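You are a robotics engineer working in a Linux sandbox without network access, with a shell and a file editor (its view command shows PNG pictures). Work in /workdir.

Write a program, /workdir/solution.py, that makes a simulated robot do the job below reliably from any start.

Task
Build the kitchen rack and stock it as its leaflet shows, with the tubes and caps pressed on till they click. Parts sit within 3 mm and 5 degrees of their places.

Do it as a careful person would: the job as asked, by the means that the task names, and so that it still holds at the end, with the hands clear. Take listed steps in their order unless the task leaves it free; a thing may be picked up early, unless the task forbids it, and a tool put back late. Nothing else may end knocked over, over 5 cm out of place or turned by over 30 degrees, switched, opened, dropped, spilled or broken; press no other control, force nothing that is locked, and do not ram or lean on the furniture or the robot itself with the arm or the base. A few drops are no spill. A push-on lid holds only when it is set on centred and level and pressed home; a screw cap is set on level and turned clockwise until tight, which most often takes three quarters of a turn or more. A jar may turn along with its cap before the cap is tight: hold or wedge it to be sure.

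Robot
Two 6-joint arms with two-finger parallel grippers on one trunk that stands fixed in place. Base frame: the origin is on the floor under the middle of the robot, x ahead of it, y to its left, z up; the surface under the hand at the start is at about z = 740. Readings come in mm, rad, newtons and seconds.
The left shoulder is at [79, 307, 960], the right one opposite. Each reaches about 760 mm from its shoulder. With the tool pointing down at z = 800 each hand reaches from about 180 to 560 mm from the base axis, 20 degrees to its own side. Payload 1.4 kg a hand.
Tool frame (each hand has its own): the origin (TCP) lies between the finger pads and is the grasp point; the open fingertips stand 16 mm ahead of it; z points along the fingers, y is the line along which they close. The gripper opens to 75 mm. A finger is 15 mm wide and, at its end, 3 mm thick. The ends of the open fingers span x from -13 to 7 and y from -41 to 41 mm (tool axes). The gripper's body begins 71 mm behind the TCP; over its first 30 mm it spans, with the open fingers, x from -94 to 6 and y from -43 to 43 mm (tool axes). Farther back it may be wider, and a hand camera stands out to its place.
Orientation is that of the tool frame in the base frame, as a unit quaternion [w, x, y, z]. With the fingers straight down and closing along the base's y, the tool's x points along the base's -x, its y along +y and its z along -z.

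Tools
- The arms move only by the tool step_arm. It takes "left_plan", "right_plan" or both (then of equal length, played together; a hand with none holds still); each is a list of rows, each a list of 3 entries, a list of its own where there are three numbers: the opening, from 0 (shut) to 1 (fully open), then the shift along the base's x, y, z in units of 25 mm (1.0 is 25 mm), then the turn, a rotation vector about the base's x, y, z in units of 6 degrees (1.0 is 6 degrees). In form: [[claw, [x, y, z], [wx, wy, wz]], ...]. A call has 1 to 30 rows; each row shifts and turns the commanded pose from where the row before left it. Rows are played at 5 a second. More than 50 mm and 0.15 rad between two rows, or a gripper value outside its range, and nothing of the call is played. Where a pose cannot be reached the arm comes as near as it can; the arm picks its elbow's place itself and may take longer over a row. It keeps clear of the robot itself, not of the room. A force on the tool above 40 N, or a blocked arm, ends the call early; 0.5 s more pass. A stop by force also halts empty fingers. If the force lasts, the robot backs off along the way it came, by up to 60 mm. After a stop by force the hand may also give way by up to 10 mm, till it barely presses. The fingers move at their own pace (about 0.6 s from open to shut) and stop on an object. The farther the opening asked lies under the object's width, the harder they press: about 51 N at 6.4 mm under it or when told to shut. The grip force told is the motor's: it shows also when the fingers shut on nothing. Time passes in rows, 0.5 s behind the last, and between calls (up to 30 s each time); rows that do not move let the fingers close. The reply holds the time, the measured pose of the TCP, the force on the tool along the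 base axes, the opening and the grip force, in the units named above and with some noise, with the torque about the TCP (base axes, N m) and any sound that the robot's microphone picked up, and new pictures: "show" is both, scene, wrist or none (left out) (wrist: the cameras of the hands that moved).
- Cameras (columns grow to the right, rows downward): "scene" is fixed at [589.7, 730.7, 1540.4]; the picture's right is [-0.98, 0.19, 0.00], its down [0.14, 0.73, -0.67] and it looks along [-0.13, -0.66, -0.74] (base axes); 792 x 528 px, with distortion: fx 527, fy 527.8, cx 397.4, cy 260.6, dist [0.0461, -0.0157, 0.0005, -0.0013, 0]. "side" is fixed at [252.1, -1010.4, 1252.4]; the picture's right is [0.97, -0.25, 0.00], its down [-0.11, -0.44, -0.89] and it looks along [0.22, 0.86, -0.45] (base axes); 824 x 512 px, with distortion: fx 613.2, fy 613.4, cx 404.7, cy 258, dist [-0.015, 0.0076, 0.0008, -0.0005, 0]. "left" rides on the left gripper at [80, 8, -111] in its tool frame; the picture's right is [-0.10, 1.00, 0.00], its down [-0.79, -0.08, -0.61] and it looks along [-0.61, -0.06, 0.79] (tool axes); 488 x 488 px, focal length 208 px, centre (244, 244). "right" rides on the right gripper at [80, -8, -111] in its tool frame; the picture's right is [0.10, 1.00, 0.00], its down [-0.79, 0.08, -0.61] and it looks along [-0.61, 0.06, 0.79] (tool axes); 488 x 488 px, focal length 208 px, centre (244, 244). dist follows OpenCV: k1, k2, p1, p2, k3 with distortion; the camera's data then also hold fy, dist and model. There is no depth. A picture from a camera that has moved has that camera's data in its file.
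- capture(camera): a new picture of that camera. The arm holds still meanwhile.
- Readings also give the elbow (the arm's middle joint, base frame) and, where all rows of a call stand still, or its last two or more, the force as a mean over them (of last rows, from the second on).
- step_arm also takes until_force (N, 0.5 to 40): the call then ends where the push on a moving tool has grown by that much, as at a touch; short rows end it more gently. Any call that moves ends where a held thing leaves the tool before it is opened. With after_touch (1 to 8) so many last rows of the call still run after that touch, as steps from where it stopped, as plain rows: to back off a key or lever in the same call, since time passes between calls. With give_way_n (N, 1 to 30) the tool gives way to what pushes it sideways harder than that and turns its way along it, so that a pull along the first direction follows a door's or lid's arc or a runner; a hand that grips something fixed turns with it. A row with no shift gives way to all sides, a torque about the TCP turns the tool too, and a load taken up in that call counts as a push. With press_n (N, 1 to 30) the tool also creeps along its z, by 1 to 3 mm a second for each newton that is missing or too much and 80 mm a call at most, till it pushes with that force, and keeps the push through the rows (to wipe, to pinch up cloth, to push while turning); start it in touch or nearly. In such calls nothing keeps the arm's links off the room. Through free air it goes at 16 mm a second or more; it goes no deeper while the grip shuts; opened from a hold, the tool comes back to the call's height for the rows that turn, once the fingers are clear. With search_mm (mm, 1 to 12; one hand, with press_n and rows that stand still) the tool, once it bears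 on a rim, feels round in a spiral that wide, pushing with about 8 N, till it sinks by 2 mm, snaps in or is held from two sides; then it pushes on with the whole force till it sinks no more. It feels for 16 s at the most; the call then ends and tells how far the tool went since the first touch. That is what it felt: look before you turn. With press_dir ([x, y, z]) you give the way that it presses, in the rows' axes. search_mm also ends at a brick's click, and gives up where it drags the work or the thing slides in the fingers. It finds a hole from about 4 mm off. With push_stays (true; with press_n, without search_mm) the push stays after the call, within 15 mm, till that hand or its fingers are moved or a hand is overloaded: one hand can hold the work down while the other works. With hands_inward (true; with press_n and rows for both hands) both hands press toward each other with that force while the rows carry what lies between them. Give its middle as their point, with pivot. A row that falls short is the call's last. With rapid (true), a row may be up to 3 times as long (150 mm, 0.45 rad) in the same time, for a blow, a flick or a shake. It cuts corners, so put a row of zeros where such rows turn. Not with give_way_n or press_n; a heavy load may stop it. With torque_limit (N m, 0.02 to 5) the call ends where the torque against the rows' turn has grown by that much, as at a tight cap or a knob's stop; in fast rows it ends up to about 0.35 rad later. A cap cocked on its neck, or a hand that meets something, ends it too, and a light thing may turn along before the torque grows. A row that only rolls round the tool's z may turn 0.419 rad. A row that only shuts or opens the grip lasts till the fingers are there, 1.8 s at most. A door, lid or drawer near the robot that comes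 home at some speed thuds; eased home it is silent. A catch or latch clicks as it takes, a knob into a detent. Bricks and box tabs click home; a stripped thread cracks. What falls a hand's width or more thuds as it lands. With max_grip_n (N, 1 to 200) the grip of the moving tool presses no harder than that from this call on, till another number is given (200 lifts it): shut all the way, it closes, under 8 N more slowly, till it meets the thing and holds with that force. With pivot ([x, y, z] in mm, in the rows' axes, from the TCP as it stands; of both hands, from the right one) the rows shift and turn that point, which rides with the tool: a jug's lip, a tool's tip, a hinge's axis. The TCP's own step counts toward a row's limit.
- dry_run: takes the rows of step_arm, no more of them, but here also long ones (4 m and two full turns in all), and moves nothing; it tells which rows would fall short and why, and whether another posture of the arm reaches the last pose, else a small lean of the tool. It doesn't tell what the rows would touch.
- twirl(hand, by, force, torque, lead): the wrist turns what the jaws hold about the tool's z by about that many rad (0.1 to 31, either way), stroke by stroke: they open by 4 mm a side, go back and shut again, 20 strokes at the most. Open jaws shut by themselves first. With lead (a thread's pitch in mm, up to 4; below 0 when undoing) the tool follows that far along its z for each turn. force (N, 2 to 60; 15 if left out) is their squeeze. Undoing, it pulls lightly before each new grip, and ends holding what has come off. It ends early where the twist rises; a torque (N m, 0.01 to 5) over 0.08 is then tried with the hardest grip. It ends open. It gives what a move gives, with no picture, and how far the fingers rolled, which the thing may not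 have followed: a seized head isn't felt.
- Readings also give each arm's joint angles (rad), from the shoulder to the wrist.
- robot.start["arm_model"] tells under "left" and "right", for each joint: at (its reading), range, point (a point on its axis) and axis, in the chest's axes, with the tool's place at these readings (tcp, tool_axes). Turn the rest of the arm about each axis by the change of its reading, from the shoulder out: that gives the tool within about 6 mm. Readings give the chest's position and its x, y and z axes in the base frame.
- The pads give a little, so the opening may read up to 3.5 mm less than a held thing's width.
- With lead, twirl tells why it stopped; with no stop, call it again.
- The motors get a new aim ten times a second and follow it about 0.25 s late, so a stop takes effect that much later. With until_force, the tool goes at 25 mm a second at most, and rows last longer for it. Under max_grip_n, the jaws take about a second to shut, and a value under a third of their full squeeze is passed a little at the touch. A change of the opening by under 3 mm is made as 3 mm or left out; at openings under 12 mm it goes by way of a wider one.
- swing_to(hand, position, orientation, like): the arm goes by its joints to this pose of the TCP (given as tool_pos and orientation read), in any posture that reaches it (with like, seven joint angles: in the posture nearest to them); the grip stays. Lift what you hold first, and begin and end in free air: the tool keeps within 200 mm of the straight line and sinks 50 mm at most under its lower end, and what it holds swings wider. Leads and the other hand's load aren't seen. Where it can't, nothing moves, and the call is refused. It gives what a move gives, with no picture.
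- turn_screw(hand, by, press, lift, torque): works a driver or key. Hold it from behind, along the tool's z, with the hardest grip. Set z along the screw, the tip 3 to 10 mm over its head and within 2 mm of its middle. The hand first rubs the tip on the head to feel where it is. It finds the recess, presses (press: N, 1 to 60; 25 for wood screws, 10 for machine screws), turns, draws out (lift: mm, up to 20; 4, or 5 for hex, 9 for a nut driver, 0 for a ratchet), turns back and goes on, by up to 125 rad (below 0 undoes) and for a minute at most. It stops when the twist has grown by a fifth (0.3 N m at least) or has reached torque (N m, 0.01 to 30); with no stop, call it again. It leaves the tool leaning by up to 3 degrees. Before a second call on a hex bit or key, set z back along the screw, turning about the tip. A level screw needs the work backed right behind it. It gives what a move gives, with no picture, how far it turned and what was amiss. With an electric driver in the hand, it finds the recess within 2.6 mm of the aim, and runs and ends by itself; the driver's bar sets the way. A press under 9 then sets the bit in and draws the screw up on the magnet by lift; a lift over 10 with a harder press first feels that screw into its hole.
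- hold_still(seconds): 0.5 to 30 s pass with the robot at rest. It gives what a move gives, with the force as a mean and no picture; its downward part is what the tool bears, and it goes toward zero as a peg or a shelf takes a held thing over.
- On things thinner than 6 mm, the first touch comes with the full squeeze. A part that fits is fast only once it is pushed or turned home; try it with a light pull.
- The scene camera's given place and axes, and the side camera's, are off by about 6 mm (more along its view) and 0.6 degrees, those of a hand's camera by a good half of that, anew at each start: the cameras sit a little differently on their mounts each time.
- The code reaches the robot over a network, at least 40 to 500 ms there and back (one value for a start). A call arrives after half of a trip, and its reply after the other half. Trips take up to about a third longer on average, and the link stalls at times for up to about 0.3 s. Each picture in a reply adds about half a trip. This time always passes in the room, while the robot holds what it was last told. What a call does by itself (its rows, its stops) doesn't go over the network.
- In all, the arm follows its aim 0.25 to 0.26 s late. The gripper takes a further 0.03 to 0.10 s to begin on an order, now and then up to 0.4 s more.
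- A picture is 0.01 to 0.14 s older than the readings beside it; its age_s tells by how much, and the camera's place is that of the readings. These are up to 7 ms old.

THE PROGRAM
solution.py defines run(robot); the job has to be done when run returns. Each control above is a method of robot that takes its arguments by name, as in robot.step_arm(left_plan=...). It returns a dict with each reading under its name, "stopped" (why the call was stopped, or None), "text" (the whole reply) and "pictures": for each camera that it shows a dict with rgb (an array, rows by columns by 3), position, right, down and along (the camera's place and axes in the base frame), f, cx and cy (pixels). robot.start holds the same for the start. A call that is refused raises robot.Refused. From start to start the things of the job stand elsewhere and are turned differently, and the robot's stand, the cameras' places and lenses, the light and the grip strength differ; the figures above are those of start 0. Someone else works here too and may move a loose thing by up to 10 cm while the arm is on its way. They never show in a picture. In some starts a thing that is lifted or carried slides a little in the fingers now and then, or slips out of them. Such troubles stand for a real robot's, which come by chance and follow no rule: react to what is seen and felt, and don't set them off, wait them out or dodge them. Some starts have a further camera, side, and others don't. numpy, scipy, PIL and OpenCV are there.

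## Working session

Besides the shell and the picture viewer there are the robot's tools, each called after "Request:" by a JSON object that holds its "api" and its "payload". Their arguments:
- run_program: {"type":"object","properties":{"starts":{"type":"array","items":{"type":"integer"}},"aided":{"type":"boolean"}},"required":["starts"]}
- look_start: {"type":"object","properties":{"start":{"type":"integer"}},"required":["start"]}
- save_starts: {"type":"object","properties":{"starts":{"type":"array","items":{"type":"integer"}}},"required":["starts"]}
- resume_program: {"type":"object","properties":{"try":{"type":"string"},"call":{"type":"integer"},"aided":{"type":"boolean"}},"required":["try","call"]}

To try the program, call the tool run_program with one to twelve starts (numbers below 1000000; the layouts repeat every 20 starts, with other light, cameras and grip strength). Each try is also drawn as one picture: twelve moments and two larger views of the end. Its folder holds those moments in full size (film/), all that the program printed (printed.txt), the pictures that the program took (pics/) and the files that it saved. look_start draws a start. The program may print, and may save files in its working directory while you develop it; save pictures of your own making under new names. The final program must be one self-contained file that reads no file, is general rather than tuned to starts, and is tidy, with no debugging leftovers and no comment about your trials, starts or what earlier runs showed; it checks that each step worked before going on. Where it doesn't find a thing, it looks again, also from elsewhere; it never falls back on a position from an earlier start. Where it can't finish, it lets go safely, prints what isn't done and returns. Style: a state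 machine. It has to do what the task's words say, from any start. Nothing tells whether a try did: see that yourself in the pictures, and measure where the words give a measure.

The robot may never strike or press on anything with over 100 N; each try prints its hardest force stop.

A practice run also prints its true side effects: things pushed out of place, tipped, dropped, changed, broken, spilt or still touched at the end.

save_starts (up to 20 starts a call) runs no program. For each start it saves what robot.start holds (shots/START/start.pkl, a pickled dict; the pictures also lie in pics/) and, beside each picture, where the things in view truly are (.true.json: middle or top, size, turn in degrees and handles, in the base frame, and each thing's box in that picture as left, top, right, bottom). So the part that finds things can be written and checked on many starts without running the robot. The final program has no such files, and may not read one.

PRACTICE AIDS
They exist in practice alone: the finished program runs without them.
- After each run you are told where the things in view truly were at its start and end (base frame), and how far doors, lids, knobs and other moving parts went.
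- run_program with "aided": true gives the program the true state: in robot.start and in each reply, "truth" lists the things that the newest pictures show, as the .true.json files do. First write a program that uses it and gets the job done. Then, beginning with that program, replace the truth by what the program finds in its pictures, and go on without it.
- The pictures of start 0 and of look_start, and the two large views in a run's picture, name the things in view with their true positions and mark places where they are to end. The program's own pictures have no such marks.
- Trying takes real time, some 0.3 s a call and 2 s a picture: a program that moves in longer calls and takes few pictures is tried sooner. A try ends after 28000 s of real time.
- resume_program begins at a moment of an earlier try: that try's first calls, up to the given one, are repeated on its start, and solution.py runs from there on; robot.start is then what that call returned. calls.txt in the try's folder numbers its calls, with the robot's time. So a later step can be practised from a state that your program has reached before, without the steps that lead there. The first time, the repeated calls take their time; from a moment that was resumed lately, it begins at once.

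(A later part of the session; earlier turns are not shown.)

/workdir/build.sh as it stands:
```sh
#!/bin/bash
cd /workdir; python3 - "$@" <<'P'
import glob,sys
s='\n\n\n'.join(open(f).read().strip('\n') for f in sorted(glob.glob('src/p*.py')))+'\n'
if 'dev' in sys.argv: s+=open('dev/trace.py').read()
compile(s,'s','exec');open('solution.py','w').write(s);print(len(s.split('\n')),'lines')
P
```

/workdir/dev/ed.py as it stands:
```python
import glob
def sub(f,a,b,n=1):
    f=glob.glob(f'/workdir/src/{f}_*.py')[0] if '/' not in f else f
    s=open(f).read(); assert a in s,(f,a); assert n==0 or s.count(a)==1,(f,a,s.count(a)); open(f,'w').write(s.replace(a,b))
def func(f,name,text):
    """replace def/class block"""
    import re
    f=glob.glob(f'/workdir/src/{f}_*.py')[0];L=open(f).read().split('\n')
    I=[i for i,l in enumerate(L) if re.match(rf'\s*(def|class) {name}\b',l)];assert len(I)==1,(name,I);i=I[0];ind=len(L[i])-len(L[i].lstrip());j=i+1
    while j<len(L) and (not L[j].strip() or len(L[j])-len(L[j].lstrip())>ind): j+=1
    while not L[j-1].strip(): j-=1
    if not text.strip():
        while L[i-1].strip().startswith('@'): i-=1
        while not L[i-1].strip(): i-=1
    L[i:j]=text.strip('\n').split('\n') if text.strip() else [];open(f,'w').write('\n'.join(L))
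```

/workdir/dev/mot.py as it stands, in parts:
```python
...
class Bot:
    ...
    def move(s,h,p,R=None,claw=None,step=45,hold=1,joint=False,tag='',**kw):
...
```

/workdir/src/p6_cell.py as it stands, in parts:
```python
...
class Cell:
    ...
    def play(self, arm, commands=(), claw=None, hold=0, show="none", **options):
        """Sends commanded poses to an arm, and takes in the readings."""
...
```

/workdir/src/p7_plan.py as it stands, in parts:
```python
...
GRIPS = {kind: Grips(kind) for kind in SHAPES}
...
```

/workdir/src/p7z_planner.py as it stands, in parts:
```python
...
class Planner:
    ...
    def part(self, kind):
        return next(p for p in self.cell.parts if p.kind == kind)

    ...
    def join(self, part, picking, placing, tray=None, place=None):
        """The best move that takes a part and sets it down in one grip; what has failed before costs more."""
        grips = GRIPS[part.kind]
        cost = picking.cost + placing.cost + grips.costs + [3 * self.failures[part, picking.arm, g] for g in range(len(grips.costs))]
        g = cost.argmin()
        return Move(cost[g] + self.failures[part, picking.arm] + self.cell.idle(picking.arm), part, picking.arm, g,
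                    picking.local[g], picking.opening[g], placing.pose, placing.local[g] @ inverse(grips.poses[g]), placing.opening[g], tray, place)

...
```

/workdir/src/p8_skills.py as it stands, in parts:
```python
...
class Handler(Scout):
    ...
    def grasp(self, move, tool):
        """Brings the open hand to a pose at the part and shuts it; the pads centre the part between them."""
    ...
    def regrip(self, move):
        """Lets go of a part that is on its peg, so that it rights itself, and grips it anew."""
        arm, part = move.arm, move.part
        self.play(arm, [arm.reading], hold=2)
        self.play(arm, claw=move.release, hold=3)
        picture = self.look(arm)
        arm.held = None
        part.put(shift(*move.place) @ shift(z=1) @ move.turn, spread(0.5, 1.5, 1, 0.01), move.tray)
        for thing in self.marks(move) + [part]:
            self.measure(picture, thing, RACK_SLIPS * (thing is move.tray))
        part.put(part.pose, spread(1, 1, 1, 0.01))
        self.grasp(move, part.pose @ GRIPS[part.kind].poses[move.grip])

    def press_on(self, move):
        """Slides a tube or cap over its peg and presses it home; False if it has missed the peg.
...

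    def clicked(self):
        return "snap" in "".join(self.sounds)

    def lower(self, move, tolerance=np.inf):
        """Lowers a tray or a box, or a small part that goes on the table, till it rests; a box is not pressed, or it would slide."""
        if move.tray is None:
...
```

```bash
cd /workdir/dev; python3 - <<'E'
from ed import *
sub('p8','''        self.grasp(move, part.pose @ GRIPS[part.kind].poses[move.grip])
''','''        self.grasp(move, part.pose @ GRIPS[part.kind].poses[move.grip])
        self.play(arm, [arm.reading], hold=1)
''')
sub('p8','''    def clicked(self):
        return "snap" in "".join(self.sounds)
''','''    def clicked(self):
        """Whether a part was heard to snap on, and not to pop off again."""
        heard = "".join(self.sounds)
        return heard.rfind("snap") > heard.rfind("pop")
''')
E
sed -n '/def regrip/,/def is_fast/p' ../src/p8_skills.py; cat resume.txt; ls ../runs/053_start190 | grep ck05; cat ../src/p7z_planner.py
```

```text
    def regrip(self, move):
        """Lets go of a part that is on its peg, so that it rights itself, and grips it anew."""
        arm, part = move.arm, move.part
        self.play(arm, [arm.reading], hold=2)
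        self.play(arm, claw=move.release, hold=3)
        picture = self.look(arm)
        arm.held = None
        part.put(shift(*move.place) @ shift(z=1) @ move.turn, spread(0.5, 1.5, 1, 0.01), move.tray)
        for thing in self.marks(move) + [part]:
            self.measure(picture, thing, RACK_SLIPS * (thing is move.tray))
        part.put(part.pose, spread(1, 1, 1, 0.01))
        self.grasp(move, part.pose @ GRIPS[part.kind].poses[move.grip])
        self.play(arm, [arm.reading], hold=1)

    def press_on(self, move):
        """Slides a tube or cap over its peg and presses it home; False if it has missed the peg.

        One that jams on its peg or does not click sits askew in the fingers."""
        self.sounds.clear()
        left = self.slide_in(move, (14, 12, 9, 5, 2), 11)
        if left > 7:
            self.ease_off(move.arm, move.arm.reading)
            return False
        if left > 5:
            self.regrip(move)
        for _ in range(3):
            self.bear_down(move)
            if self.clicked():
                break
            self.regrip(move)
        if not (self.clicked() or self.is_fast(move)):
            raise Trouble(f"the {move.part.kind} does not click")
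        if self.miss(move)[2] > 3:
            self.approach(move.arm, self.over(move, 0), hold=1)
        return True

    def is_fast(self, move):
/workdir/runs/048_start151/ck0757_fit.pkl
ck0503_bring.pkl
ck0512_fit.pkl
ck0518_release.pkl
ck0521_choose.pkl
ck0521_take.pkl
ck0531_bring.pkl
ck0540_fit.pkl
ck0573_release.pkl
ck0576_choose.pkl
ck0576_take.pkl
ck0586_bring.pkl
ck0596_fit.pkl
# ---------------------------------------------------------------- deciding what to move where

Move = collections.namedtuple("Move", "cost part arm grip hold opening goal turn release tray place rest beyond", defaults=[None, 0])
Tow = collections.namedtuple("Tow", "cost part arm handle hook way swept")
FINGERTIP_POINT = np.array([1, 0, FINGERTIP])
HARD = 13


def shoulder(arm):
    return np.array([60, 300 * arm.side, TABLE_Z])


def remoteness(arms, places):
    return np.min([norm((places - shoulder(arm))[..., :2]) for arm in arms], 0)


def cheapest(moves):
    return min((move for move in moves if np.isfinite(move.cost)), key=lambda move: move.cost, default=None)


def site_cost(sites):
    """How hard it is for the arms to reach the corners of a rack that stands at these poses."""
    pegs, sideways = apply(sites, PEGS)[..., 0], np.abs(sites[:, 1, 3])
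    return (np.maximum(275 - pegs.min(1), 0) / 20 + np.maximum(pegs.max(1) - 460, 0) / 25
            + np.maximum(sideways + 0.8 * pegs.max(1) - 465, 0) / 20 + sideways / 150)


def ways_to_set(part):
    """Poses in which to let go of a part on the table, each with the pose that it settles in; the usual one first.

    A cap is turned over in steps of a quarter, each a little short, since the hand can't lean any farther."""
    toppled = part.kind == "cap" and part.pose[2, 2] < 0.7
    return [(on_table(part.kind, spin(1, tilt * DEG) @ frame(rest[:3, :3])), rest)
            for rest in ways_to_lie(part.kind)[:None if part.raised or toppled else 1] for tilt in ((0, 15, -15) if toppled else (0,))]


def handles(part, rack):
    """Points on a part's top edge by which it can be slid along, each with the way that it then goes; in the part's axes.

    Among the ways of a small part are those along the rack's walls, against which it may have rolled."""
    shape, up = part.shape, part.pose[2, :3]
    if family(part.kind) == "box":
        a, b, top = shape.high
        return [(np.array(edge), s * way) for s in (1, -1)
                for edge, way in [((-s * a, 0, top), X)] + [((along, -s * b, top), Y) for along in np.linspace(-78, 78, 7)]]
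    if not shape.small:
        a, b = np.array(TRAY_HALF) - TRAY_WALL
        return [(np.array(edge), s * way) for s in (1, -1)
                for edge, way in [((s * a, 0, TRAY_RIM), X)] + [((along, s * b, TRAY_RIM), Y) for along in (-50, 0, 50)]]
    ways = (inverse(part.pose) @ rack.pose @ spin(2, np.arange(12) * np.pi / 6))[:, :3, 0]
    if part.kind == "cap":
        return [(shape.middle + (up - way) * CAP_RADIUS, way) for way in ways]
    faces = [Z, -Z, np.cross(up, Z), np.cross(Z, up)] * (not part.upright)
    return [(up * TUBE_RADIUS - face * (shape.corners @ face).max(), ways[(ways @ face).argmax()]) for face in faces]


def dragged(shape, pose, point, step, count):
    """The poses of a part that is slid along by one of its points."""
    poses, c2 = [], (0.92 * shape.radius) ** 2
    for _ in range(count):
        p = (pose[:3, :3] @ point) * (1, 1, 0) * (not shape.small)
        v = (c2 * step + p * (p @ step)) / (c2 + p @ p)
        pose = frame(p=pose[:3, 3] + v) @ spin(2, np.cross(p, v)[2] / c2) @ frame(pose[:3, :3])
        poses.append(pose)
    return np.array(poses)


def best_hook(arm, whole, edge, way, space):
    """How to set the shut fingers behind an edge of a part, or over it, to slide it and its load: the effort and the tool's pose."""
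    at, fine = apply(whole[0].pose, edge[None])[0], 1 + whole[0].shape.small
    azimuth, tilt, roll, depth = (a.ravel() for a in np.meshgrid(
        np.linspace(-90, 90, 8 * fine - 3) * DEG, np.array([5, 25, 40, 50, 55, 60, 65, 70]) * DEG, np.arange(0, 360, 90 / fine) * DEG, (6, 2)))
    turns = aimed(heading(at - shoulder(arm)) + azimuth, tilt) @ spin(2, roll)
    hooked = turns[:, :3, 2] @ -unit(way) > 0.55
    tips = np.where(hooked[:, None], turns[:, :3, 2] * 9 / np.sin(tilt)[:, None] - Z, -8 * unit(way) - depth[:, None] * Z)
    hooks = frame(p=at + tips) @ turns @ shift(*-FINGERTIP_POINT)
    q, slack = arm.joints(moved(hooks, np.vstack([np.linspace(0 * way, way, 4), 15 * Z, 30 * Z])[:, None]))
    effort = (np.maximum(tilt / DEG - 50, 0) / 4 + np.abs(azimuth) + (6 - depth) / 2 + 2 * hooked * np.cos(roll) ** 2
              + np.interp(slack.min(0), (2, 8, 20), (6, 3, 0)))
    room = np.where(slack.min(0) > 2, 20.0, 0)
    for stage, joints in enumerate(q):
        if not (able := room > 7.5).any():
            break
        places, radii = arm.balls(joints[able], 0)
        tip = radii < 6
        gaps = np.minimum(space.gaps(places, radii, within=25), places[..., 2] - radii - TABLE_Z) + 6 * tip
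        if stage == 0:
            gaps *= Space([(whole[0].shape, whole[0].pose)]).gaps(places, radii, within=5) + 9 * tip * hooked[able, None] > 0.5
        if stage in (0, 4, 5):
            gaps = np.minimum(gaps, Space([(p.shape, p.pose) for p in whole[1:]]).gaps(places, radii, within=25))
        room[able] = np.minimum(room[able], gaps.min(1))
    effort += np.where(room > 7.5, (20 - room) / 5, np.inf)
    return effort.min(), hooks[effort.argmin()]


class Planner:
    """Works out the next move from where the parts are."""

    def __init__(self, cell):
        self.cell, self.site, self.failures = cell, None, collections.Counter()
        self.slot_stances, self.checked, self.bad_sites, self.shifted = {}, {}, [], set()

    def part(self, kind):
        return next(p for p in self.cell.parts if p.kind == kind)

    @property
    def stock(self):
        """The parts that are yet to go on the rack."""
        return [p for p in self.cell.loose if p.kind != "base" and p.sure]

    def open_places(self, kind, places):
        taken = [p.local[:3, 3] for p in self.cell.parts if p.kind == kind and p.parent is not None]
        return [place for place in places if all(norm(place - t) > 30 for t in taken)]

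    def next_step(self):
        return next((step for step in STEPS if self.open_places(step[0], step[2])), None)

    def pickings(self, part, space=None, pose=None, least_slack=LEAST_SLACK):
        space, pose = space or self.cell.space(without=[part]), part.pose if pose is None else pose
        return [Stance(arm, part.kind, pose, space, picking=True, least_slack=least_slack) for arm in self.cell.arms]

    def gripping_cost(self, part, space=None, pose=None, least_slack=LEAST_SLACK):
        return min((picking.cost + GRIPS[part.kind].costs / 2).min() + self.failures[part, picking.arm] * (pose is None)
                   for picking in self.pickings(part, space, pose, least_slack))

    def join(self, part, picking, placing, tray=None, place=None):
        """The best move that takes a part and sets it down in one grip; what has failed before costs more."""
        grips = GRIPS[part.kind]
        cost = picking.cost + placing.cost + grips.costs + [3 * self.failures[part, picking.arm, g] for g in range(len(grips.costs))]
        g = cost.argmin()
        return Move(cost[g] + self.failures[part, picking.arm] + self.cell.idle(picking.arm), part, picking.arm, g,
                    picking.local[g], picking.opening[g], placing.pose, placing.local[g] @ inverse(grips.poses[g]), placing.opening[g], tray, place)

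    def choose_site(self):
        """A place that both arms reach well, with few parts on it and room behind it."""
        base = self.part("base")
        x, y, turn = np.meshgrid(np.arange(340, 481, 10), np.arange(-140, 141, 10), (-10, 0, 10, 80, 90, 100))
        sites = (shift(x, y) @ spin(2, turn * DEG) @ ways_to_lie("base")[0]).reshape(-1, 4, 4)
        cost = site_cost(sites)
        for site in self.bad_sites:
            cost += np.interp(norm(sites[:, :3, 3] - site[:3, 3]), (30, 90), (6, 0))
        for part in self.stock:
            gap = (base.shape.distance(apply(inverse(sites) @ part.pose, part.shape.balls[:, :3])) - part.shape.balls[:, 3]).min(1)
            cost += np.interp(gap, (18, 22, 70), (2, 0.9, 0)) * (1 + 3 * (family(part.kind) == "shelf"))
        self.settle_on(sites[cost.argmin()])

    def settle_on(self, site):
        """Notes how the arms can reach each place in a rack that stands there."""
        self.site, self.checked = site, {}
        for kind, poses in rack_at(site).items():
            others = [[s for s in rack_before(site, kind) if norm(s[1][:3, 3] - pose[:3, 3]) > 1] for pose in poses]
            self.slot_stances[kind] = [[Stance(arm, kind, pose, Space(solids + [(ROBOT_STAND, frame())]), on_rack=True)
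                                        for arm in self.cell.arms] for pose, solids in zip(poses, others)]

    def fetching_cost(self, part, pose):
        """How hard it will be to bring a part from this pose to its worst place, with the rack as high as it is by then."""
        order = [step[0] for step in STEPS]
        gone = [p for p in self.cell.parts if p is part or p not in self.stock or order.index(p.kind) <= order.index(part.kind)]
        pickings = self.pickings(part, self.cell.space(without=gone, more=[rack_outline(self.site, part.kind)]), pose, 16)
        return max(min((a.cost + b.cost + GRIPS[part.kind].costs).min() for a, b in zip(pickings, placings))
                   for placings in self.slot_stances[part.kind])

    def awkward(self):
        """The parts that have to be brought closer or into the open before the rack grows."""
        for part in self.stock:
            if part not in self.checked or norm(self.checked[part][0] - part.place) > 8:
                self.checked[part] = part.place, self.fetching_cost(part, part.pose)
        return [p for p in self.stock if self.checked[p][1] > HARD or p.raised]

    def in_the_way(self, shape, poses, margin):
        """The loose parts that a solid at these poses would come close to."""
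        return [p for p in self.stock if clearance(Space([(p.shape, p.pose)]), shape, poses, margin).min() < margin]

    def put_aside(self, part, keep_free=()):
        """A move to a free spot from which the part can later be fetched; None if there is none."""
        pickings = [p for p in self.pickings(part) if np.isfinite(p.cost).any()]
        return next(filter(None, (self.find_spot(part, pickings, *way, keep_free) for way in ways_to_set(part))), None)

    def find_spot(self, part, pickings, held, rest, keep_free):
        cell, shape = self.cell, part.shape
        space = cell.space(without=[part], more=[(SHAPES["base"], self.site), *keep_free])
        usual = np.allclose(rest, ways_to_lie(part.kind)[0])
        halfway = not usual and (part.raised or part.pose[2, 2] < -0.7)
        turns = (0, 35, -35, 90) if part.kind != "cap" else (0,) if usual else (0, 180, 90, -90)
        spots, options = TABLE_GRID[8:60:3, ::3].reshape(-1, 3), []
        elsewhere = norm((spots - part.place)[:, :2]) > 25
        spots = spots[elsewhere & (on_grid(cell.to_edge, spots) > shape.radius + 35)]
        for picking, turn in itertools.product(pickings, np.array(turns) * DEG):
            away = spots - shoulder(picking.arm)
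            near = (norm(away) > 250) & (norm(away) < 560) & (np.abs(heading(away)) < 65 * DEG)
            places = frame(p=spots[near] * (1, 1, 0)) @ spin(2, heading(away[near]) + turn)
            room = clearance(space, shape, places @ rest, 80)
            from_rack = clearance(Space([(SHAPES["base"], self.site)]), shape, places @ rest, 130)
            cost = ((80 - room) / 10 + (130 - from_rack) / 20 + np.maximum(norm(away[near]) - 430, 0) / 40 + 3 * usual * abs(np.sin(turn))
                    + norm(spots[near] - part.place) / 200 + picking.cost.min() + cell.idle(picking.arm))
            options += [(c, picking, place) for c, r, place in zip(cost, room, places) if r > 18]
        tried, moves = [], []
        for cost, picking, place in sorted(options, key=lambda option: option[0]):
            if len(tried) < 40 and len(moves) < 4 and all(norm((place - t)[:3] * (40, 40, 40, 1)).sum() > 45 for t in tried):
                tried.append(place)
                move = self.join(part, picking, Stance(picking.arm, part.kind, place @ held, cell.space(without=[part])))
                if np.isfinite(move.cost) and (later := 0 if halfway else self.fetching_cost(part, place @ rest)) < HARD - 3:
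                    moves.append(move._replace(cost=move.cost + cost + later, rest=place @ rest))
        return cheapest(moves)

    def set_base(self):
        """The move that brings the base to its site, or makes room for that; None if there is none."""
        base, blockers = self.part("base"), self.in_the_way(SHAPES["base"], self.site[None], 18)
        if blockers:
            return self.clear_away(blockers)
        space = self.cell.space(without=[base])
        return cheapest(self.join(base, picking, Stance(picking.arm, "base", self.site, space))._replace(rest=self.site)
                        for picking in self.pickings(base)) or self.work_loose(base)

    def mount(self):
        """The best move for the leaflet's next step, far places first."""
        kind, tray, places = self.next_step()
        tray, moves = self.part(tray), []
        parts = [p for p in self.stock if p.kind == kind]
        pickings = [self.pickings(p) for p in parts]
        for place in self.open_places(kind, places):
            goal = tray.pose @ shift(*place)
            for i, arm in enumerate(self.cell.arms):
                placing = Stance(arm, kind, goal, self.cell.space(without=parts[:len(parts) == 1]), on_rack=True)
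                moves += [self.join(p, picking[i], placing, tray, place) for p, picking in zip(parts, pickings)]
        return cheapest(move._replace(cost=move.cost - move.goal[0, 3] / 100 + 2 * self.failures[kind, tuple(move.place)],
                                      beyond=AIMS[0] * clicks(kind)) for move in moves)

    def sweeps(self, part, part_way):
        """Ways to slide a part well into reach, or part of that way, as (cost, handle's number, edge, step, poses)."""
        cell, shape, found = self.cell, part.shape, []
        fixed = Space(cell.solids([part] + self.stock * (not part.raised)))
        least, counts = min(clearance(fixed, shape, part.pose) - 2, 12), np.array([3, 5, 8, 11, 15, 20, 26])
        tools = inverse(part.pose) @ GRIPS[part.kind].tools(part.pose, frame()).reshape(-1, 4, 4)
        for handle, (edge, way) in enumerate(handles(part, cell.rack)):
            way = unit(part.pose[:3, :3] @ way * (1, 1, 0))
            if all(np.isinf(best_hook(arm, [part], edge, 10 * way, fixed)[0]) for arm in cell.arms):
                continue
            for aside in (0,) if shape.small else (-30, -15, 0, 15, 30):
                step = 10 * spin(2, aside * DEG)[:3, :3] @ way
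                poses = dragged(shape, part.pose, edge, step, counts[-1])
                ends, free = poses[counts - 1], np.logical_and.accumulate(clearance(fixed, shape, poses) > least)[counts - 1]
                nearer = remoteness(cell.arms, part.place) - remoteness(cell.arms, ends[:, :3, 3])
                useful = nearer > 20 if part_way else np.max([arm.joints(ends[:, None] @ tools)[1] for arm in cell.arms], (0, 2)) > 35
                askew = abs(np.cross(part.pose[:3, :3] @ edge, way)[2]) / 40 * (not shape.small) + (aside / 20) ** 2
                for i in np.flatnonzero(free & useful & (on_grid(cell.to_edge, ends[:, :3, 3]) > 30))[:4]:
                    cost = counts[i] / 3 + askew - part_way * nearer[i] / 10 + self.failures[part, handle]
                    found.append((cost, handle, edge, step, poses[:counts[i]]))
        return found

    def tow(self, part, sweeps, helps=lambda gone, end: True):
        """The best move that slides a part along one of the sweeps that help, or makes room for that; None if there is none."""
        cell, whole, tows = self.cell, self.cell.whole(part), []
        for cost, handle, edge, step, swept in sorted(sweeps, key=lambda sweep: sweep[0])[:80]:
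            blockers = [p for p in self.in_the_way(part.shape, swept, 14) if p is not part and not part.raised
                        and np.diff(clearance(Space([(p.shape, p.pose)]), part.shape, np.r_[[part.pose], swept])).min() < -2]
            if len(tows) < 6 and helps(whole + blockers, swept[-1]):
                for arm in cell.arms:
                    effort, hook = best_hook(arm, whole, edge, step * len(swept), Space(cell.solids(whole + blockers) + [(ROBOT_STAND, frame())]))
                    if np.isfinite(effort):
                        tow = Tow(cost + effort + 4 * len(blockers), part, arm, handle, inverse(part.pose) @ hook, step * len(swept), swept)
                        tows.append((tow, blockers))
        moves = (self.clear_away(blockers, [(part.shape, pose) for pose in tow.swept[::-3]]) if blockers else tow
                 for tow, blockers in sorted(tows, key=lambda each: each[0].cost))
        return next(filter(None, moves), None)

    def shift_rack(self, part):
        """A move that pushes the whole rack away from a part that lies too close to it; None if that would not help."""
        def frees(gone, end):
            rack = [(p.shape, end @ inverse(base.pose) @ p.pose) for p in cell.whole(base)]
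            return self.gripping_cost(part, cell.space(without=[part, *gone], more=rack)) < HARD - 3

        cell, base, sweeps = self.cell, self.cell.rack, []
        for (handle, way), count in itertools.product(enumerate((X, Y, -X, -Y)), range(4, 22, 3)):
            edge, step = TRAY_RIM * Z - way * (*TRAY_HALF, 0), 10 * unit(base.pose[:3, :3] @ way * (1, 1, 0))
            swept = dragged(base.shape, base.pose, edge, step, count)
            if (cost := site_cost(swept[-1:])[0]) < 8:
                sweeps.append((cost + count / 6 + self.failures[base, handle], handle, edge, step, swept))
        return self.tow(base, sweeps, frees)

    def note_failure(self, move):
        if isinstance(move, Tow):
            self.failures.update({(move.part, move.handle): 2, move.part: 1})
        else:
            self.failures.update([(move.part, move.arm, move.grip), (move.part, move.arm)])
            if move.tray is not None:
                self.failures[move.part.kind, tuple(move.place)] += 1

    def clear_away(self, parts, keep_free=()):
        """The best move that puts one of these parts aside; None if there is none."""
        return next(filter(None, (self.put_aside(part, keep_free) for part in sorted(parts, key=lambda p: p.shape.radius))), None)

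    def make_room(self, part, margin=35):
        return self.clear_away([p for p in self.in_the_way(part.shape, part.pose[None], margin) if p is not part], [(part.shape, part.pose)])

    def work_loose(self, part):
        """A move after which a part that is hard to grip is less so; None if there is no need or no way.

        A grip near full stretch is put up with only after some tows."""
        slack = max(LEAST_SLACK, 12 - 2 * self.failures[part])
        if self.gripping_cost(part, least_slack=slack) < HARD:
            return None
        crowded = self.gripping_cost(part, Space([]), least_slack=slack) < HARD and not part.raised
        move = (crowded and self.make_room(part)) or self.tow(
            part, self.sweeps(part, False), lambda gone, end: self.gripping_cost(part, self.cell.space(without=gone), end, 25) < 6)
        return move or (self.tow(part, self.sweeps(part, True)) if np.isinf(self.gripping_cost(part, Space([]))) else None)

    def gather(self):
        """A move that brings an awkward part closer or into the open; None if there is no need or no way."""
        for part in sorted(self.awkward(), key=lambda p: (not p.raised, p.shape.radius)):
            if move := self.work_loose(part) or self.put_aside(part):
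                return move
        return None

    def uncover(self):
        """While a box is off its place, counts the rack's topmost tray or box as loose, so that it is set aside or seated anew."""
        if self.shifted and not any(p.raised for p in self.stock):
            top = max((p for p in self.cell.whole(self.cell.rack) if not p.shape.small), key=lambda p: p.place[2])
            top.put(top.pose, spread(4, 3, 0.5, 2))
            self.shifted.discard(top)

    def next_move(self):
        """What to do next; None if no way is seen."""
        base = self.part("base")
        if self.site is None:
            self.choose_site()
        off_site = norm(base.place - self.site[:3, 3]) + 120 * norm(np.cross(base.pose[:3, 0], self.site[:3, 0]))
        if off_site > 35 and not self.cell.carried_by(base):
            move = self.set_base()
            if move is None:
                self.bad_sites.append(self.site)
                self.site = None
            return move
        if off_site > 8:
            self.settle_on(base.pose)
        needed = [p for p in self.stock if p.kind == self.next_step()[0]]
        reseat = family(needed[0].kind) == "box" and needed[0].raised and not self.shifted
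        move = (reseat and self.mount()) or self.gather() or self.mount()
        if move is None:
            self.checked.clear()
            remedies = self.make_room, functools.partial(self.make_room, margin=90), self.shift_rack
            move = self.gather() or next(filter(None, (remedy(p) for remedy in remedies for p in needed)), None)
        return move
```

```bash
cd /workdir; echo /workdir/runs/053_start190/ck0540_fit.pkl > dev/resume.txt; ./build.sh dev
```

```text
2808 lines
```

Request:
{"api": "resume_program", "payload": {"try": "053_start190", "call": 540, "aided": true}}

```text
start 190: the program ran to its end; ended at 1315 s after 198 calls; force stops 2, the hardest at 40 N; side effects: none; picture: runs/054_start190/film.png
truly, at the start (base frame, mm): rack base middle [534.0, 130.0, 757.0], turned -89.0 degrees; rack shelf middle [660.0, 418.0, 762.0], turned -92.0 degrees; rack shelf middle [745.0, -266.0, 762.0], turned 82.0 degrees; food bag box middle [510.0, 507.0, 765.0], turned -72.0 degrees; glove box middle [261.0, -85.0, 758.0], turned -71.0 degrees; baking paper box middle [691.0, 110.0, 760.0], turned -77.0 degrees; long tube middle [406.0, 180.0, 751.0], turned 15.0 degrees; short tube middle [590.0, -61.0, 751.0], turned -145.0 degrees; corner cap middle [360.0, 65.0, 750.0], turned -151.0 degrees; long tube middle [378.0, 388.0, 751.0], turned 126.0 degrees; short tube middle [480.0, -299.0, 751.0], turned 83.0 degrees; corner cap middle [334.0, 197.0, 750.0], turned 101.0 degrees; long tube middle [380.0, 532.0, 751.0], turned 61.0 degrees; short tube middle [446.0, -36.0, 751.0], turned -109.0 degrees; corner cap middle [672.0, 248.0, 750.0], turned 111.0 degrees; long tube middle [479.0, 320.0, 751.0], turned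 -31.0 degrees
truly, at the end (base frame, mm): rack base middle [405.0, -97.0, 757.0], turned -91.0 degrees; rack shelf middle [404.0, -96.0, 856.0], turned 89.0 degrees; rack shelf middle [404.0, -97.0, 934.0], turned 89.0 degrees; food bag box middle [405.0, -97.0, 772.0], turned 89.0 degrees; glove box middle [405.0, -95.0, 868.0], turned 89.0 degrees; baking paper box middle [404.0, -97.0, 948.0], turned -91.0 degrees; long tube middle [462.0, -2.0, 804.0], turned 77.0 degrees; short tube middle [462.0, -1.0, 894.0], turned 77.0 degrees; corner cap middle [347.0, -192.0, 953.0], turned 177.0 degrees; long tube middle [347.0, -192.0, 804.0], turned 54.0 degrees; short tube middle [347.0, -192.0, 894.0], turned 137.0 degrees; corner cap middle [459.0, -193.0, 953.0], turned 53.0 degrees; long tube middle [459.0, -194.0, 804.0], turned 76.0 degrees; short tube middle [350.0, 0.0, 894.0], turned -51.0 degrees; corner cap middle [350.0, 0.0, 953.0], turned 39.0 degrees; long tube middle [350.0, 0.0, 804.0], turned 66.0 degrees
take: the yellow box is out of reach
The rack is built and stocked.
END t 1315.4 calls 738 cpu 40
```

```bash
cd /workdir/dev; sed -n '1,48p' ../runs/054_start190/log.txt | cut -c1-170; grep -n -A25 "take yellow" ../runs/054_start190/log.txt | head -40 | cut -c1-220
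```

```text
== #540 t969.4 fit 
    #541 t970.6 miss [-0.6  0.  14.6] [-0.1 -0.2  0.2] lead [ 1.6 -2.3 -6.7] F[ 0.3 -1.4  1.7] w22.7 g58.8
    #542 t971.8 miss [ 0.1  0.1 12. ] [ 0.   0.5 -0.4] lead [ 1.4 -2.5 -6.7] F[-3.  -0.7  1.4] w22.7 g59.3
    #543 t973.0 miss [ 0.6  1.8 10.9] [ 0.6 -0.1 -0.1] lead [ 0.5 -3.  -9.1] F[ 1.2 -2.2  6.6] w22.7 g58.9
    #544 t974.1 miss [1.8 2.3 5.9] [ 0.8 -0.5 -0.1] lead [-0.5 -4.1 -9.5] F[ 0.7 -1.   4.3] w22.7 g59.1
    #545 t975.3 miss [2.1 2.5 2.3] [ 0.9 -0.4 -0. ] lead [-0.8 -4.1 -9.9] F[0.4 0.1 2.6] w22.7 g59.3
    #547 t976.8 miss [ 2.1  1.6 -1.7] [ 0.6 -0.8 -0.2] lead [-10.3 -10.8 -20.2] F[-1.7  0.1 11.8] w22.7 g59.0
    #548 t978.2 miss [ 1.7  1.3 -3.6] [ 0.5 -0.5 -0.1] lead [-17.7 -17.3 -28.7] F[-0.6  0.8 17.2] w22.7 g59.5
    #549 t979.6 miss [ 0.8  0.8 -5.1] [ 0.3 -0.2 -0.3] lead [-22.8 -21.9 -34.3] F[-0.6  0.2 19.9] w22.7 g58.9
    #550 t981.0 miss [-0.7  0.4 -8.8] [ 0.2  0.6 -0.3] lead [-28.1 -26.2 -37.6] F[ 0.4  1.  21.7] w22.7 g59.2
    #551 t982.4 miss [ -1.2  -0.8 -11.7] [-0.3  0.6 -0.3] lead [-33.1 -29.4 -40. ] F[ 1.   1.8 23.6] w22.7 g58.6
    #552 t983.8 miss [ -1.2  -1.3 -12.6] [-0.4  0.7 -0.4] lead [-38.5 -33.  -44. ] F[-0.6  1.9 27.7] w22.7 g59.0
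    #553 t985.4 miss [ -1.6  -1.8 -13.2] [-0.6  0.7 -0.5] lead [-43.7 -36.8 -48.1] F[ 2.8  1.3 31.2] w22.7 g58.8
    #554 t986.8 miss [ -1.   -2.2 -14. ] [-0.7  0.9 -0.6] lead [-49.8 -40.9 -51.5] F[-1.5  2.2 34. ] w22.7 g58.7
   ?? #555 stopped in row 4 (right hand): the force on the tool passed its limit at 40 N (the readings are from after the stop); the commanded pose is now the measured on
   !! #555 t988.1 stopped in row 4 (right hand): the force on the tool passed its limit at 40 N (the readings are from after the stop); the commanded pose is now the meas
    #555 t988.1 miss [ 3.3  1.3 -3.6] [ 0.4 -1.3  0. ] lead [0. 0. 0.] F[ 2.8  1.9 38.7] w22.7 g59.2
    #556 t989.7 miss [ 4.3  4.  -2.6] [ 1.8 -1.5  0.5] lead [-3.2 -4.5 -5. ] F[-5.4 -1.2 13.3] w22.7 g59.3
    #557 t990.9 miss [ 4.3  4.9 -1.9] [ 2.7 -1.3  0.7] lead [-0.1 -0.7 -0.7] F[-4.7 -1.7 10.9] w22.7 g58.8
    #558 t992.5 miss [ 4.5  1.8 -8.4] [ 1.6 -0.9  0.1] lead [0.  1.7 5.8] F[ 0.1 -0.2  4.5] w41.7 g0.0
    #559 t993.5 miss [ 4.5  1.8 -8.5] [ 1.6 -0.9  0.1] lead [0.  1.7 5.9] F[ 1.5 -0.3  3.4] w41.7 g0.6
  look #559 r orange s q0.70 n121 s1.0 [-0.1 -0.2 -0.4][-0.3  0.   0. ] T[  0 -10  -2]y-1t0/0 | beige sh q0.82 n64 s2.6 [-0.9  0.6 -1.1][ 0.1 -0.2  0.3] T[ -1 -10  -1]y-2
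    #560 t995.5  lead [0.3 2.2 8.9] F[-3.4 -0.6 -0.9] w41.7 g0.3
    #561 t996.4  lead [ 0.4  3.3 11.7] F[ 5.8 -0.8  0. ] w41.7 g0.6
    #562 t997.4  lead [ 0.7  4.7 13.7] F[ 0.7 -0.1 -3.5] w41.7 g1.0
    #563 t998.4  lead [ 3.   5.5 14.3] F[-1.5  0.9 -2.9] w41.7 g0.0
    #564 t999.4  lead [ 5.6  5.7 13.6] F[ 3.2 -0.1  0.3] w41.7 g0.0
    #565 t1000.8  lead [ 4.3  5.5 13.5] F[ 2.8 -0.3  0.2] w22.9 g58.9
    #566 t1001.9 miss [-1.   2.5 -1.1] [ 0.4  0.5 -0.2] lead [ 0.1 -0.7  2.3] F[-3.5 -1.3  7.6] w22.9 g59.0
    #568 t1003.5 miss [-0.6  1.8 -2.6] [ 0.3  0.7 -0.4] lead [-8.7 -7.5 -7.2] F[-2.1 -1.8 18.9] w22.9 g59.5
    #569 t1004.8 miss [-1.7  1.5 -6.9] [ 0.2  1.2 -0.4] lead [-14.5 -13.9 -11.6] F[-2.8 -3.1 21.2] w22.9 g59.3
   !! #570 t1006.2  snap
    #570 t1006.2 miss [ -4.    0.3 -10.8] [-0.2  2.  -0.6] lead [-17.1 -17.7 -13.7] F[-2.7 -1.8 22.7] w22.9 g59.2
    #571 t1007.8 miss [ 0.1  2.2 -2.4] [ 0.4  0.8 -0.3] lead [-0.7 -0.5  3.5] F[-3.  -0.5  8.3] w22.9 g59.0
== #571 t1007.8 release 
    #572 t1009.2 miss [-1.7  2.1 -3.3] [ 0.4  1.2 -0.4] lead [ 1.2 -1.   4.4] F[-3.5 -0.4  5.7] w41.6 g0.0
  look #574 r orange s q0.69 n124 s2.1 [-2.3  0.4 -1.6][ 0.2 -0.   0.5] T[  0 -11  -2]y-2t0/0 | beige sh q0.86 n28 s3.0 [ 1.5 -1.3  1. ][-0.2  0.  -0.1] T[ -1 -10  -1]y-2
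== #574 t1011.8 choose 
== #574 t1011.8 take cap left cost -1.9 from [286.4 253.8 739.8] to [460.7  11.5 944. ] orange shelf grip 4 at [ 0.  0. 12.] open 42.0/42.0 z [0.23, 0.45, -0.87] -> z [0.
  look #578 l cap q0.87 n30 s0.4 f0.63 v1.00 [0.3 0.7 0.2][ 0.1  0.1 -0. ] 
  look #580 l cap q0.86 n30 s0.7 f0.57 v1.00 [ 0.3 -0.3  0.3][ 0. -0. -0.] 
    #582 t1030.8  lead [1.5 1.5 0.3] F[-1.4  1.3  2.4] w22.9 g59.0
  look #584 l cap q0.89 n16 s0.2 [-0.  -0.1 -0. ][-0. -0. -0.] 
== #584 t1033.8 bring 
  look #587 l cap q0.93 n16 s0.2 [-0. -0.  0.][ 0.  0. -0.]  | orange s q0.77 n141 s1.2 [1.7 0.2 0.5][-0.1 -0.  -0.1] T[  0 -10  -2]y-2t0/0 | beige sh q0.88 n32 s1.9 [-1.
  look #590 l cap q0.93 n16 s0.7 [ 0.3  0.1 -0.2][ 0.  -0.4  0. ]  | orange s q0.77 n112 s1.5 [ 1.1  0.3 -0.1][0.1 0.1 0. ] T[  0 -10  -2]y-2t0/0 | beige sh q0.87 n35 s1.
  look #593 l cap q0.93 n16 s0.7 [ 0.3  0.1 -0.1][ 0.  -0.2  0. ]  | orange s q0.76 n110 s1.6 [0.8 0.5 0.1][0.1 0.1 0.1] T[ -1 -10  -3]y-2t0/0 | beige sh q0.89 n42 s2.0 [
  look #596 l cap q0.92 n16 s0.3 [ 0.2  0.  -0.1][-0.  -0.1  0. ]  | orange s q0.78 n117 s1.2 [ 0.5  0.8 -0.1][0.  0.  0.2] T[ -1 -10  -3]y-2t0/0 | beige sh q0.85 n38 s1.
116:== #685 t1180.3 take yellow box left cost 1.2 from [647.5 119.  739.9] to [407.3 -87.  930.4] orange shelf grip 22 at [-20.   0.  26.] open 75.0/75.0 z [0.16, -0.77, -0.62] -> z [0.01, -0.79, -0.62] x [-0.0, 0.62, -0
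117-take: the yellow box is out of reach
118-  look #689 l yellow b NO q0.74 n76 s4.4 [ -5.8 -13.    0.9][-0.1 -0.2 -0.4] T[  1 -18   0]y-2t0/0 | yellow b q0.74 n76 s1.7 f0.59 v1.00 [ -5.8 -13.    0.9][-0.1 -0.2 -0.4] T[-13 -15   0]y-1t0/0
119-== #689 t1189.5 recover 
120-   ?? #691 stopped in row 4 (left hand): the force on the tool passed its limit at 40 N (the readings are from after the stop); the commanded pose is now the measured one
121-   !! #691 t1192.6 stopped in row 4 (left hand): the force on the tool passed its limit at 40 N (the readings are from after the stop); the commanded pose is now the measured one 
122-  look #696 r orange s NO q0.85 n90 s0.7 [ 1.1 -1.8 -0.1][ 0.2 -0.1  0.2] T[ -3 -10  -2]y-1t0/0 | orange s NO q0.69 n114 s2.3 [ 1.1 28.2 -0.2][ 0.1 -0.1  0.3] T[ 27 -10  -2]y-1t0/0 | orange s NO q0.70 n113 s2.4 [-28.
123-== #696 t1205.6 find_parts 
124-== #696 t1205.6 choose 
125-== #696 t1205.6 tow yellow box left [661.2 115.6 740. ] way [-29.4  -5.8   0. ] z [0.62, -0.15, -0.77]
126-    #697 t1225.2  lead [ 1.3 -4.5 -1.7] F[-3.2  4.1 -2.8] w74.8 g0.0
127-    #698 t1226.1  lead [ 0.   0.  -0.1] F[0.3 0.8 0. ] w74.6 g0.0
128-    #699 t1232.9  lead [ 3.7 -0.2 -1.2] F[-4.8  1.9  1.9] w0.0 g45.8
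129-    #700 t1233.9  lead [ 3.5 -0.1 -0.4] F[-6.6  2.8  2. ] w0.0 g45.6
130-  look #700 l yellow b NO q0.83 n51 s4.6 [ 7.3 13.3 -0.7][ 0.1 -0.5  0.5] T[-13 -15   0]y-1t0/0 | yellow b q0.88 n51 s1.9 f0.69 v0.83 [ 7.3 13.2 -0.7][ 0.  -0.4  0.5] T[  1 -19   0]y-2t0/0
131-    #701 t1235.8  lead [ 0.5  0.4 -0.8] F[ 4.7 -1.6  0. ] w0.0 g44.6
132-    #702 t1236.8  lead [ 0.5  0.4 -0.8] F[ 5.1 -1.6 -0.1] w0.0 g45.3
133-  look #702 l yellow b q0.93 n45 s1.7 f0.57 v0.75 [-0.7 -0.9  0.6][-0.1  0.  -0.1] T[  2 -19   0]y-2t0/0
134-    #703 t1238.0  lead [-2.7 -0.1 -8.2] F[-0.6  0.5  3.9] w0.0 g45.4
135-    #704 t1240.0  lead [-11.4   1.8 -15.9] F[4.  0.5 0.5] w0.0 g45.5
136-    #705 t1241.2  lead [-2.1  0.3 -1.2] F[-0.1 -0.3 -2.3] w0.0 g44.9
137-    #706 t1242.1  lead [ 0.1 -0.6  1.1] F[ 0.8 -0.1 -3.2] w0.0 g45.6
138-  look #706 l yellow b NO q0.90 n48 s2.5 [ 7.5 13.7 -0.1][-0.  -0.6  0.4] T[-13 -14   0]y-1t0/0 | yellow b NO q0.90 n48 s3.8 [ 5.8 32.7 -0.1][-0.  -0.6  3.4] T[-31 -19   0]y2t0/0 | yellow b NO q0.90 n48 s3.6 [-2.1 29
139-== #706 t1242.1 choose 
140:== #706 t1242.1 take yellow box left cost -0.3 from [620.5 111.1 740. ] to [406.1 -87.6 930.4] orange shelf grip 18 at [ 0.  0. 26.] open 75.0/75.0 z [0.2, -0.68, -0.71] -> z [0.01, -0.71, -0.71] x [-0.0, 0.71, -0.71
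141-  look #709 l yellow b q0.79 n61 s1.1 f0.49 v0.73 [ 1.  -2.6 -0.5][ 0.1 -0.1  0.1] T[ -2 -19   0]y-1t0/0
142-  look #711 l yellow b q0.76 n78 s1.7 f0.55 v1.00 [-0.2  0.4 -1.1][ 0.1 -0.1 -0. ] T[ -1 -18   0]y-1t0/0
143-    #713 t1258.0  lead [ 0.3 -0.  -3.4] F[-0.4  0.   2.4] w55.2 g10.4
144-  look #715 l yellow b q0.69 n69 s1.0 [ 0.4  0.1 -0.2][ 0.4  0.2 -0.1] T[ -2 -17  -1]y-1t0/1
145-== #715 t1261.0 bring 
146-  look #717 l yellow b q0.70 n69 s0.5 [ 0.1 -0.   0. ][ 0.1 -0.   0. ] T[ -2 -10  -3]y-1t0/0 | orange s q0.91 n20 s0.9 [ 0.1  0.3 -0.7][-0.1 -0.2  0.1] T[ -2 -10  -2]y-1t0/0 | cap q0.92 n12 s0.3 [-0.2  0.   0.1][ 0. 
147-  look #720 l yellow b q0.68 n69 s0.9 [ 0.1 -0.   0.1][ 0.1 -0.  -0. ] T[ -2 -10  -4]y-1t0/0 | orange s q0.87 n21 s1.5 [-0.2  0.   0.2][-0.2  0.3  0.3] T[ -2 -10  -2]y-2t0/0 | cap q0.64 n21 s5.2 [-0.5  0.4  2.4][ 0.3
148-  look #723 l yellow b q0.62 n69 s0.3 [ 0.1 -0.  -0. ][ 0. -0. -0.] T[ -2 -10  -2]y-2t1/0 | yellow b NO q0.63 n69 s0.2 [ 0.1 -0.   0. ][ 0. -0. -0.] T[ -2 -10  -2]y-2t1/0 | yellow b NO q0.62 n69 s0.2 [ 0.1 -0.   0. ]
149-== #724 t1278.7 fit 
150-    #725 t1279.8 miss [0.5 0.3 5. ] [ 0.1 -0.   0.2] lead [ 1.8 -1.6 -3.4] F[ 1.5 -1.   0.6] w55.2 g10.1
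151-    #726 t1281.0 miss [ 0.5 -0.1  1.4] [-0.  -0.1  0.2] lead [ 1.9 -1.2 -3.1] F[ 4.2 -2.9  2.3] w55.2 g10.3
152-== #726 t1281.0 release 
153-    #727 t1282.4 miss [ 1.1 -0.5  1.7] [-0.1 -0.2  0.2] lead [ 1.  -0.9 -3.6] F[-1.6  1.6 -0.4] w75.0 g0.1
154-  look #729 l orange s q0.80 n47 s1.1 [ 0.6 -0.1  0.3][ 0.1 -0.3 -0.1] T[ -2 -10  -2]y-1t0/0 | cap q0.87 n17 s0.7 [0.  0.3 0.1][-0.1  0.   0.1] T[-3 -7 -2]t0/0 | cap q0.97 n9 s1.4 [-0.3 -0.1 -0.5][-0.1 -0.1  0.1] T[-
155-== #729 t1285.0 choose 
```

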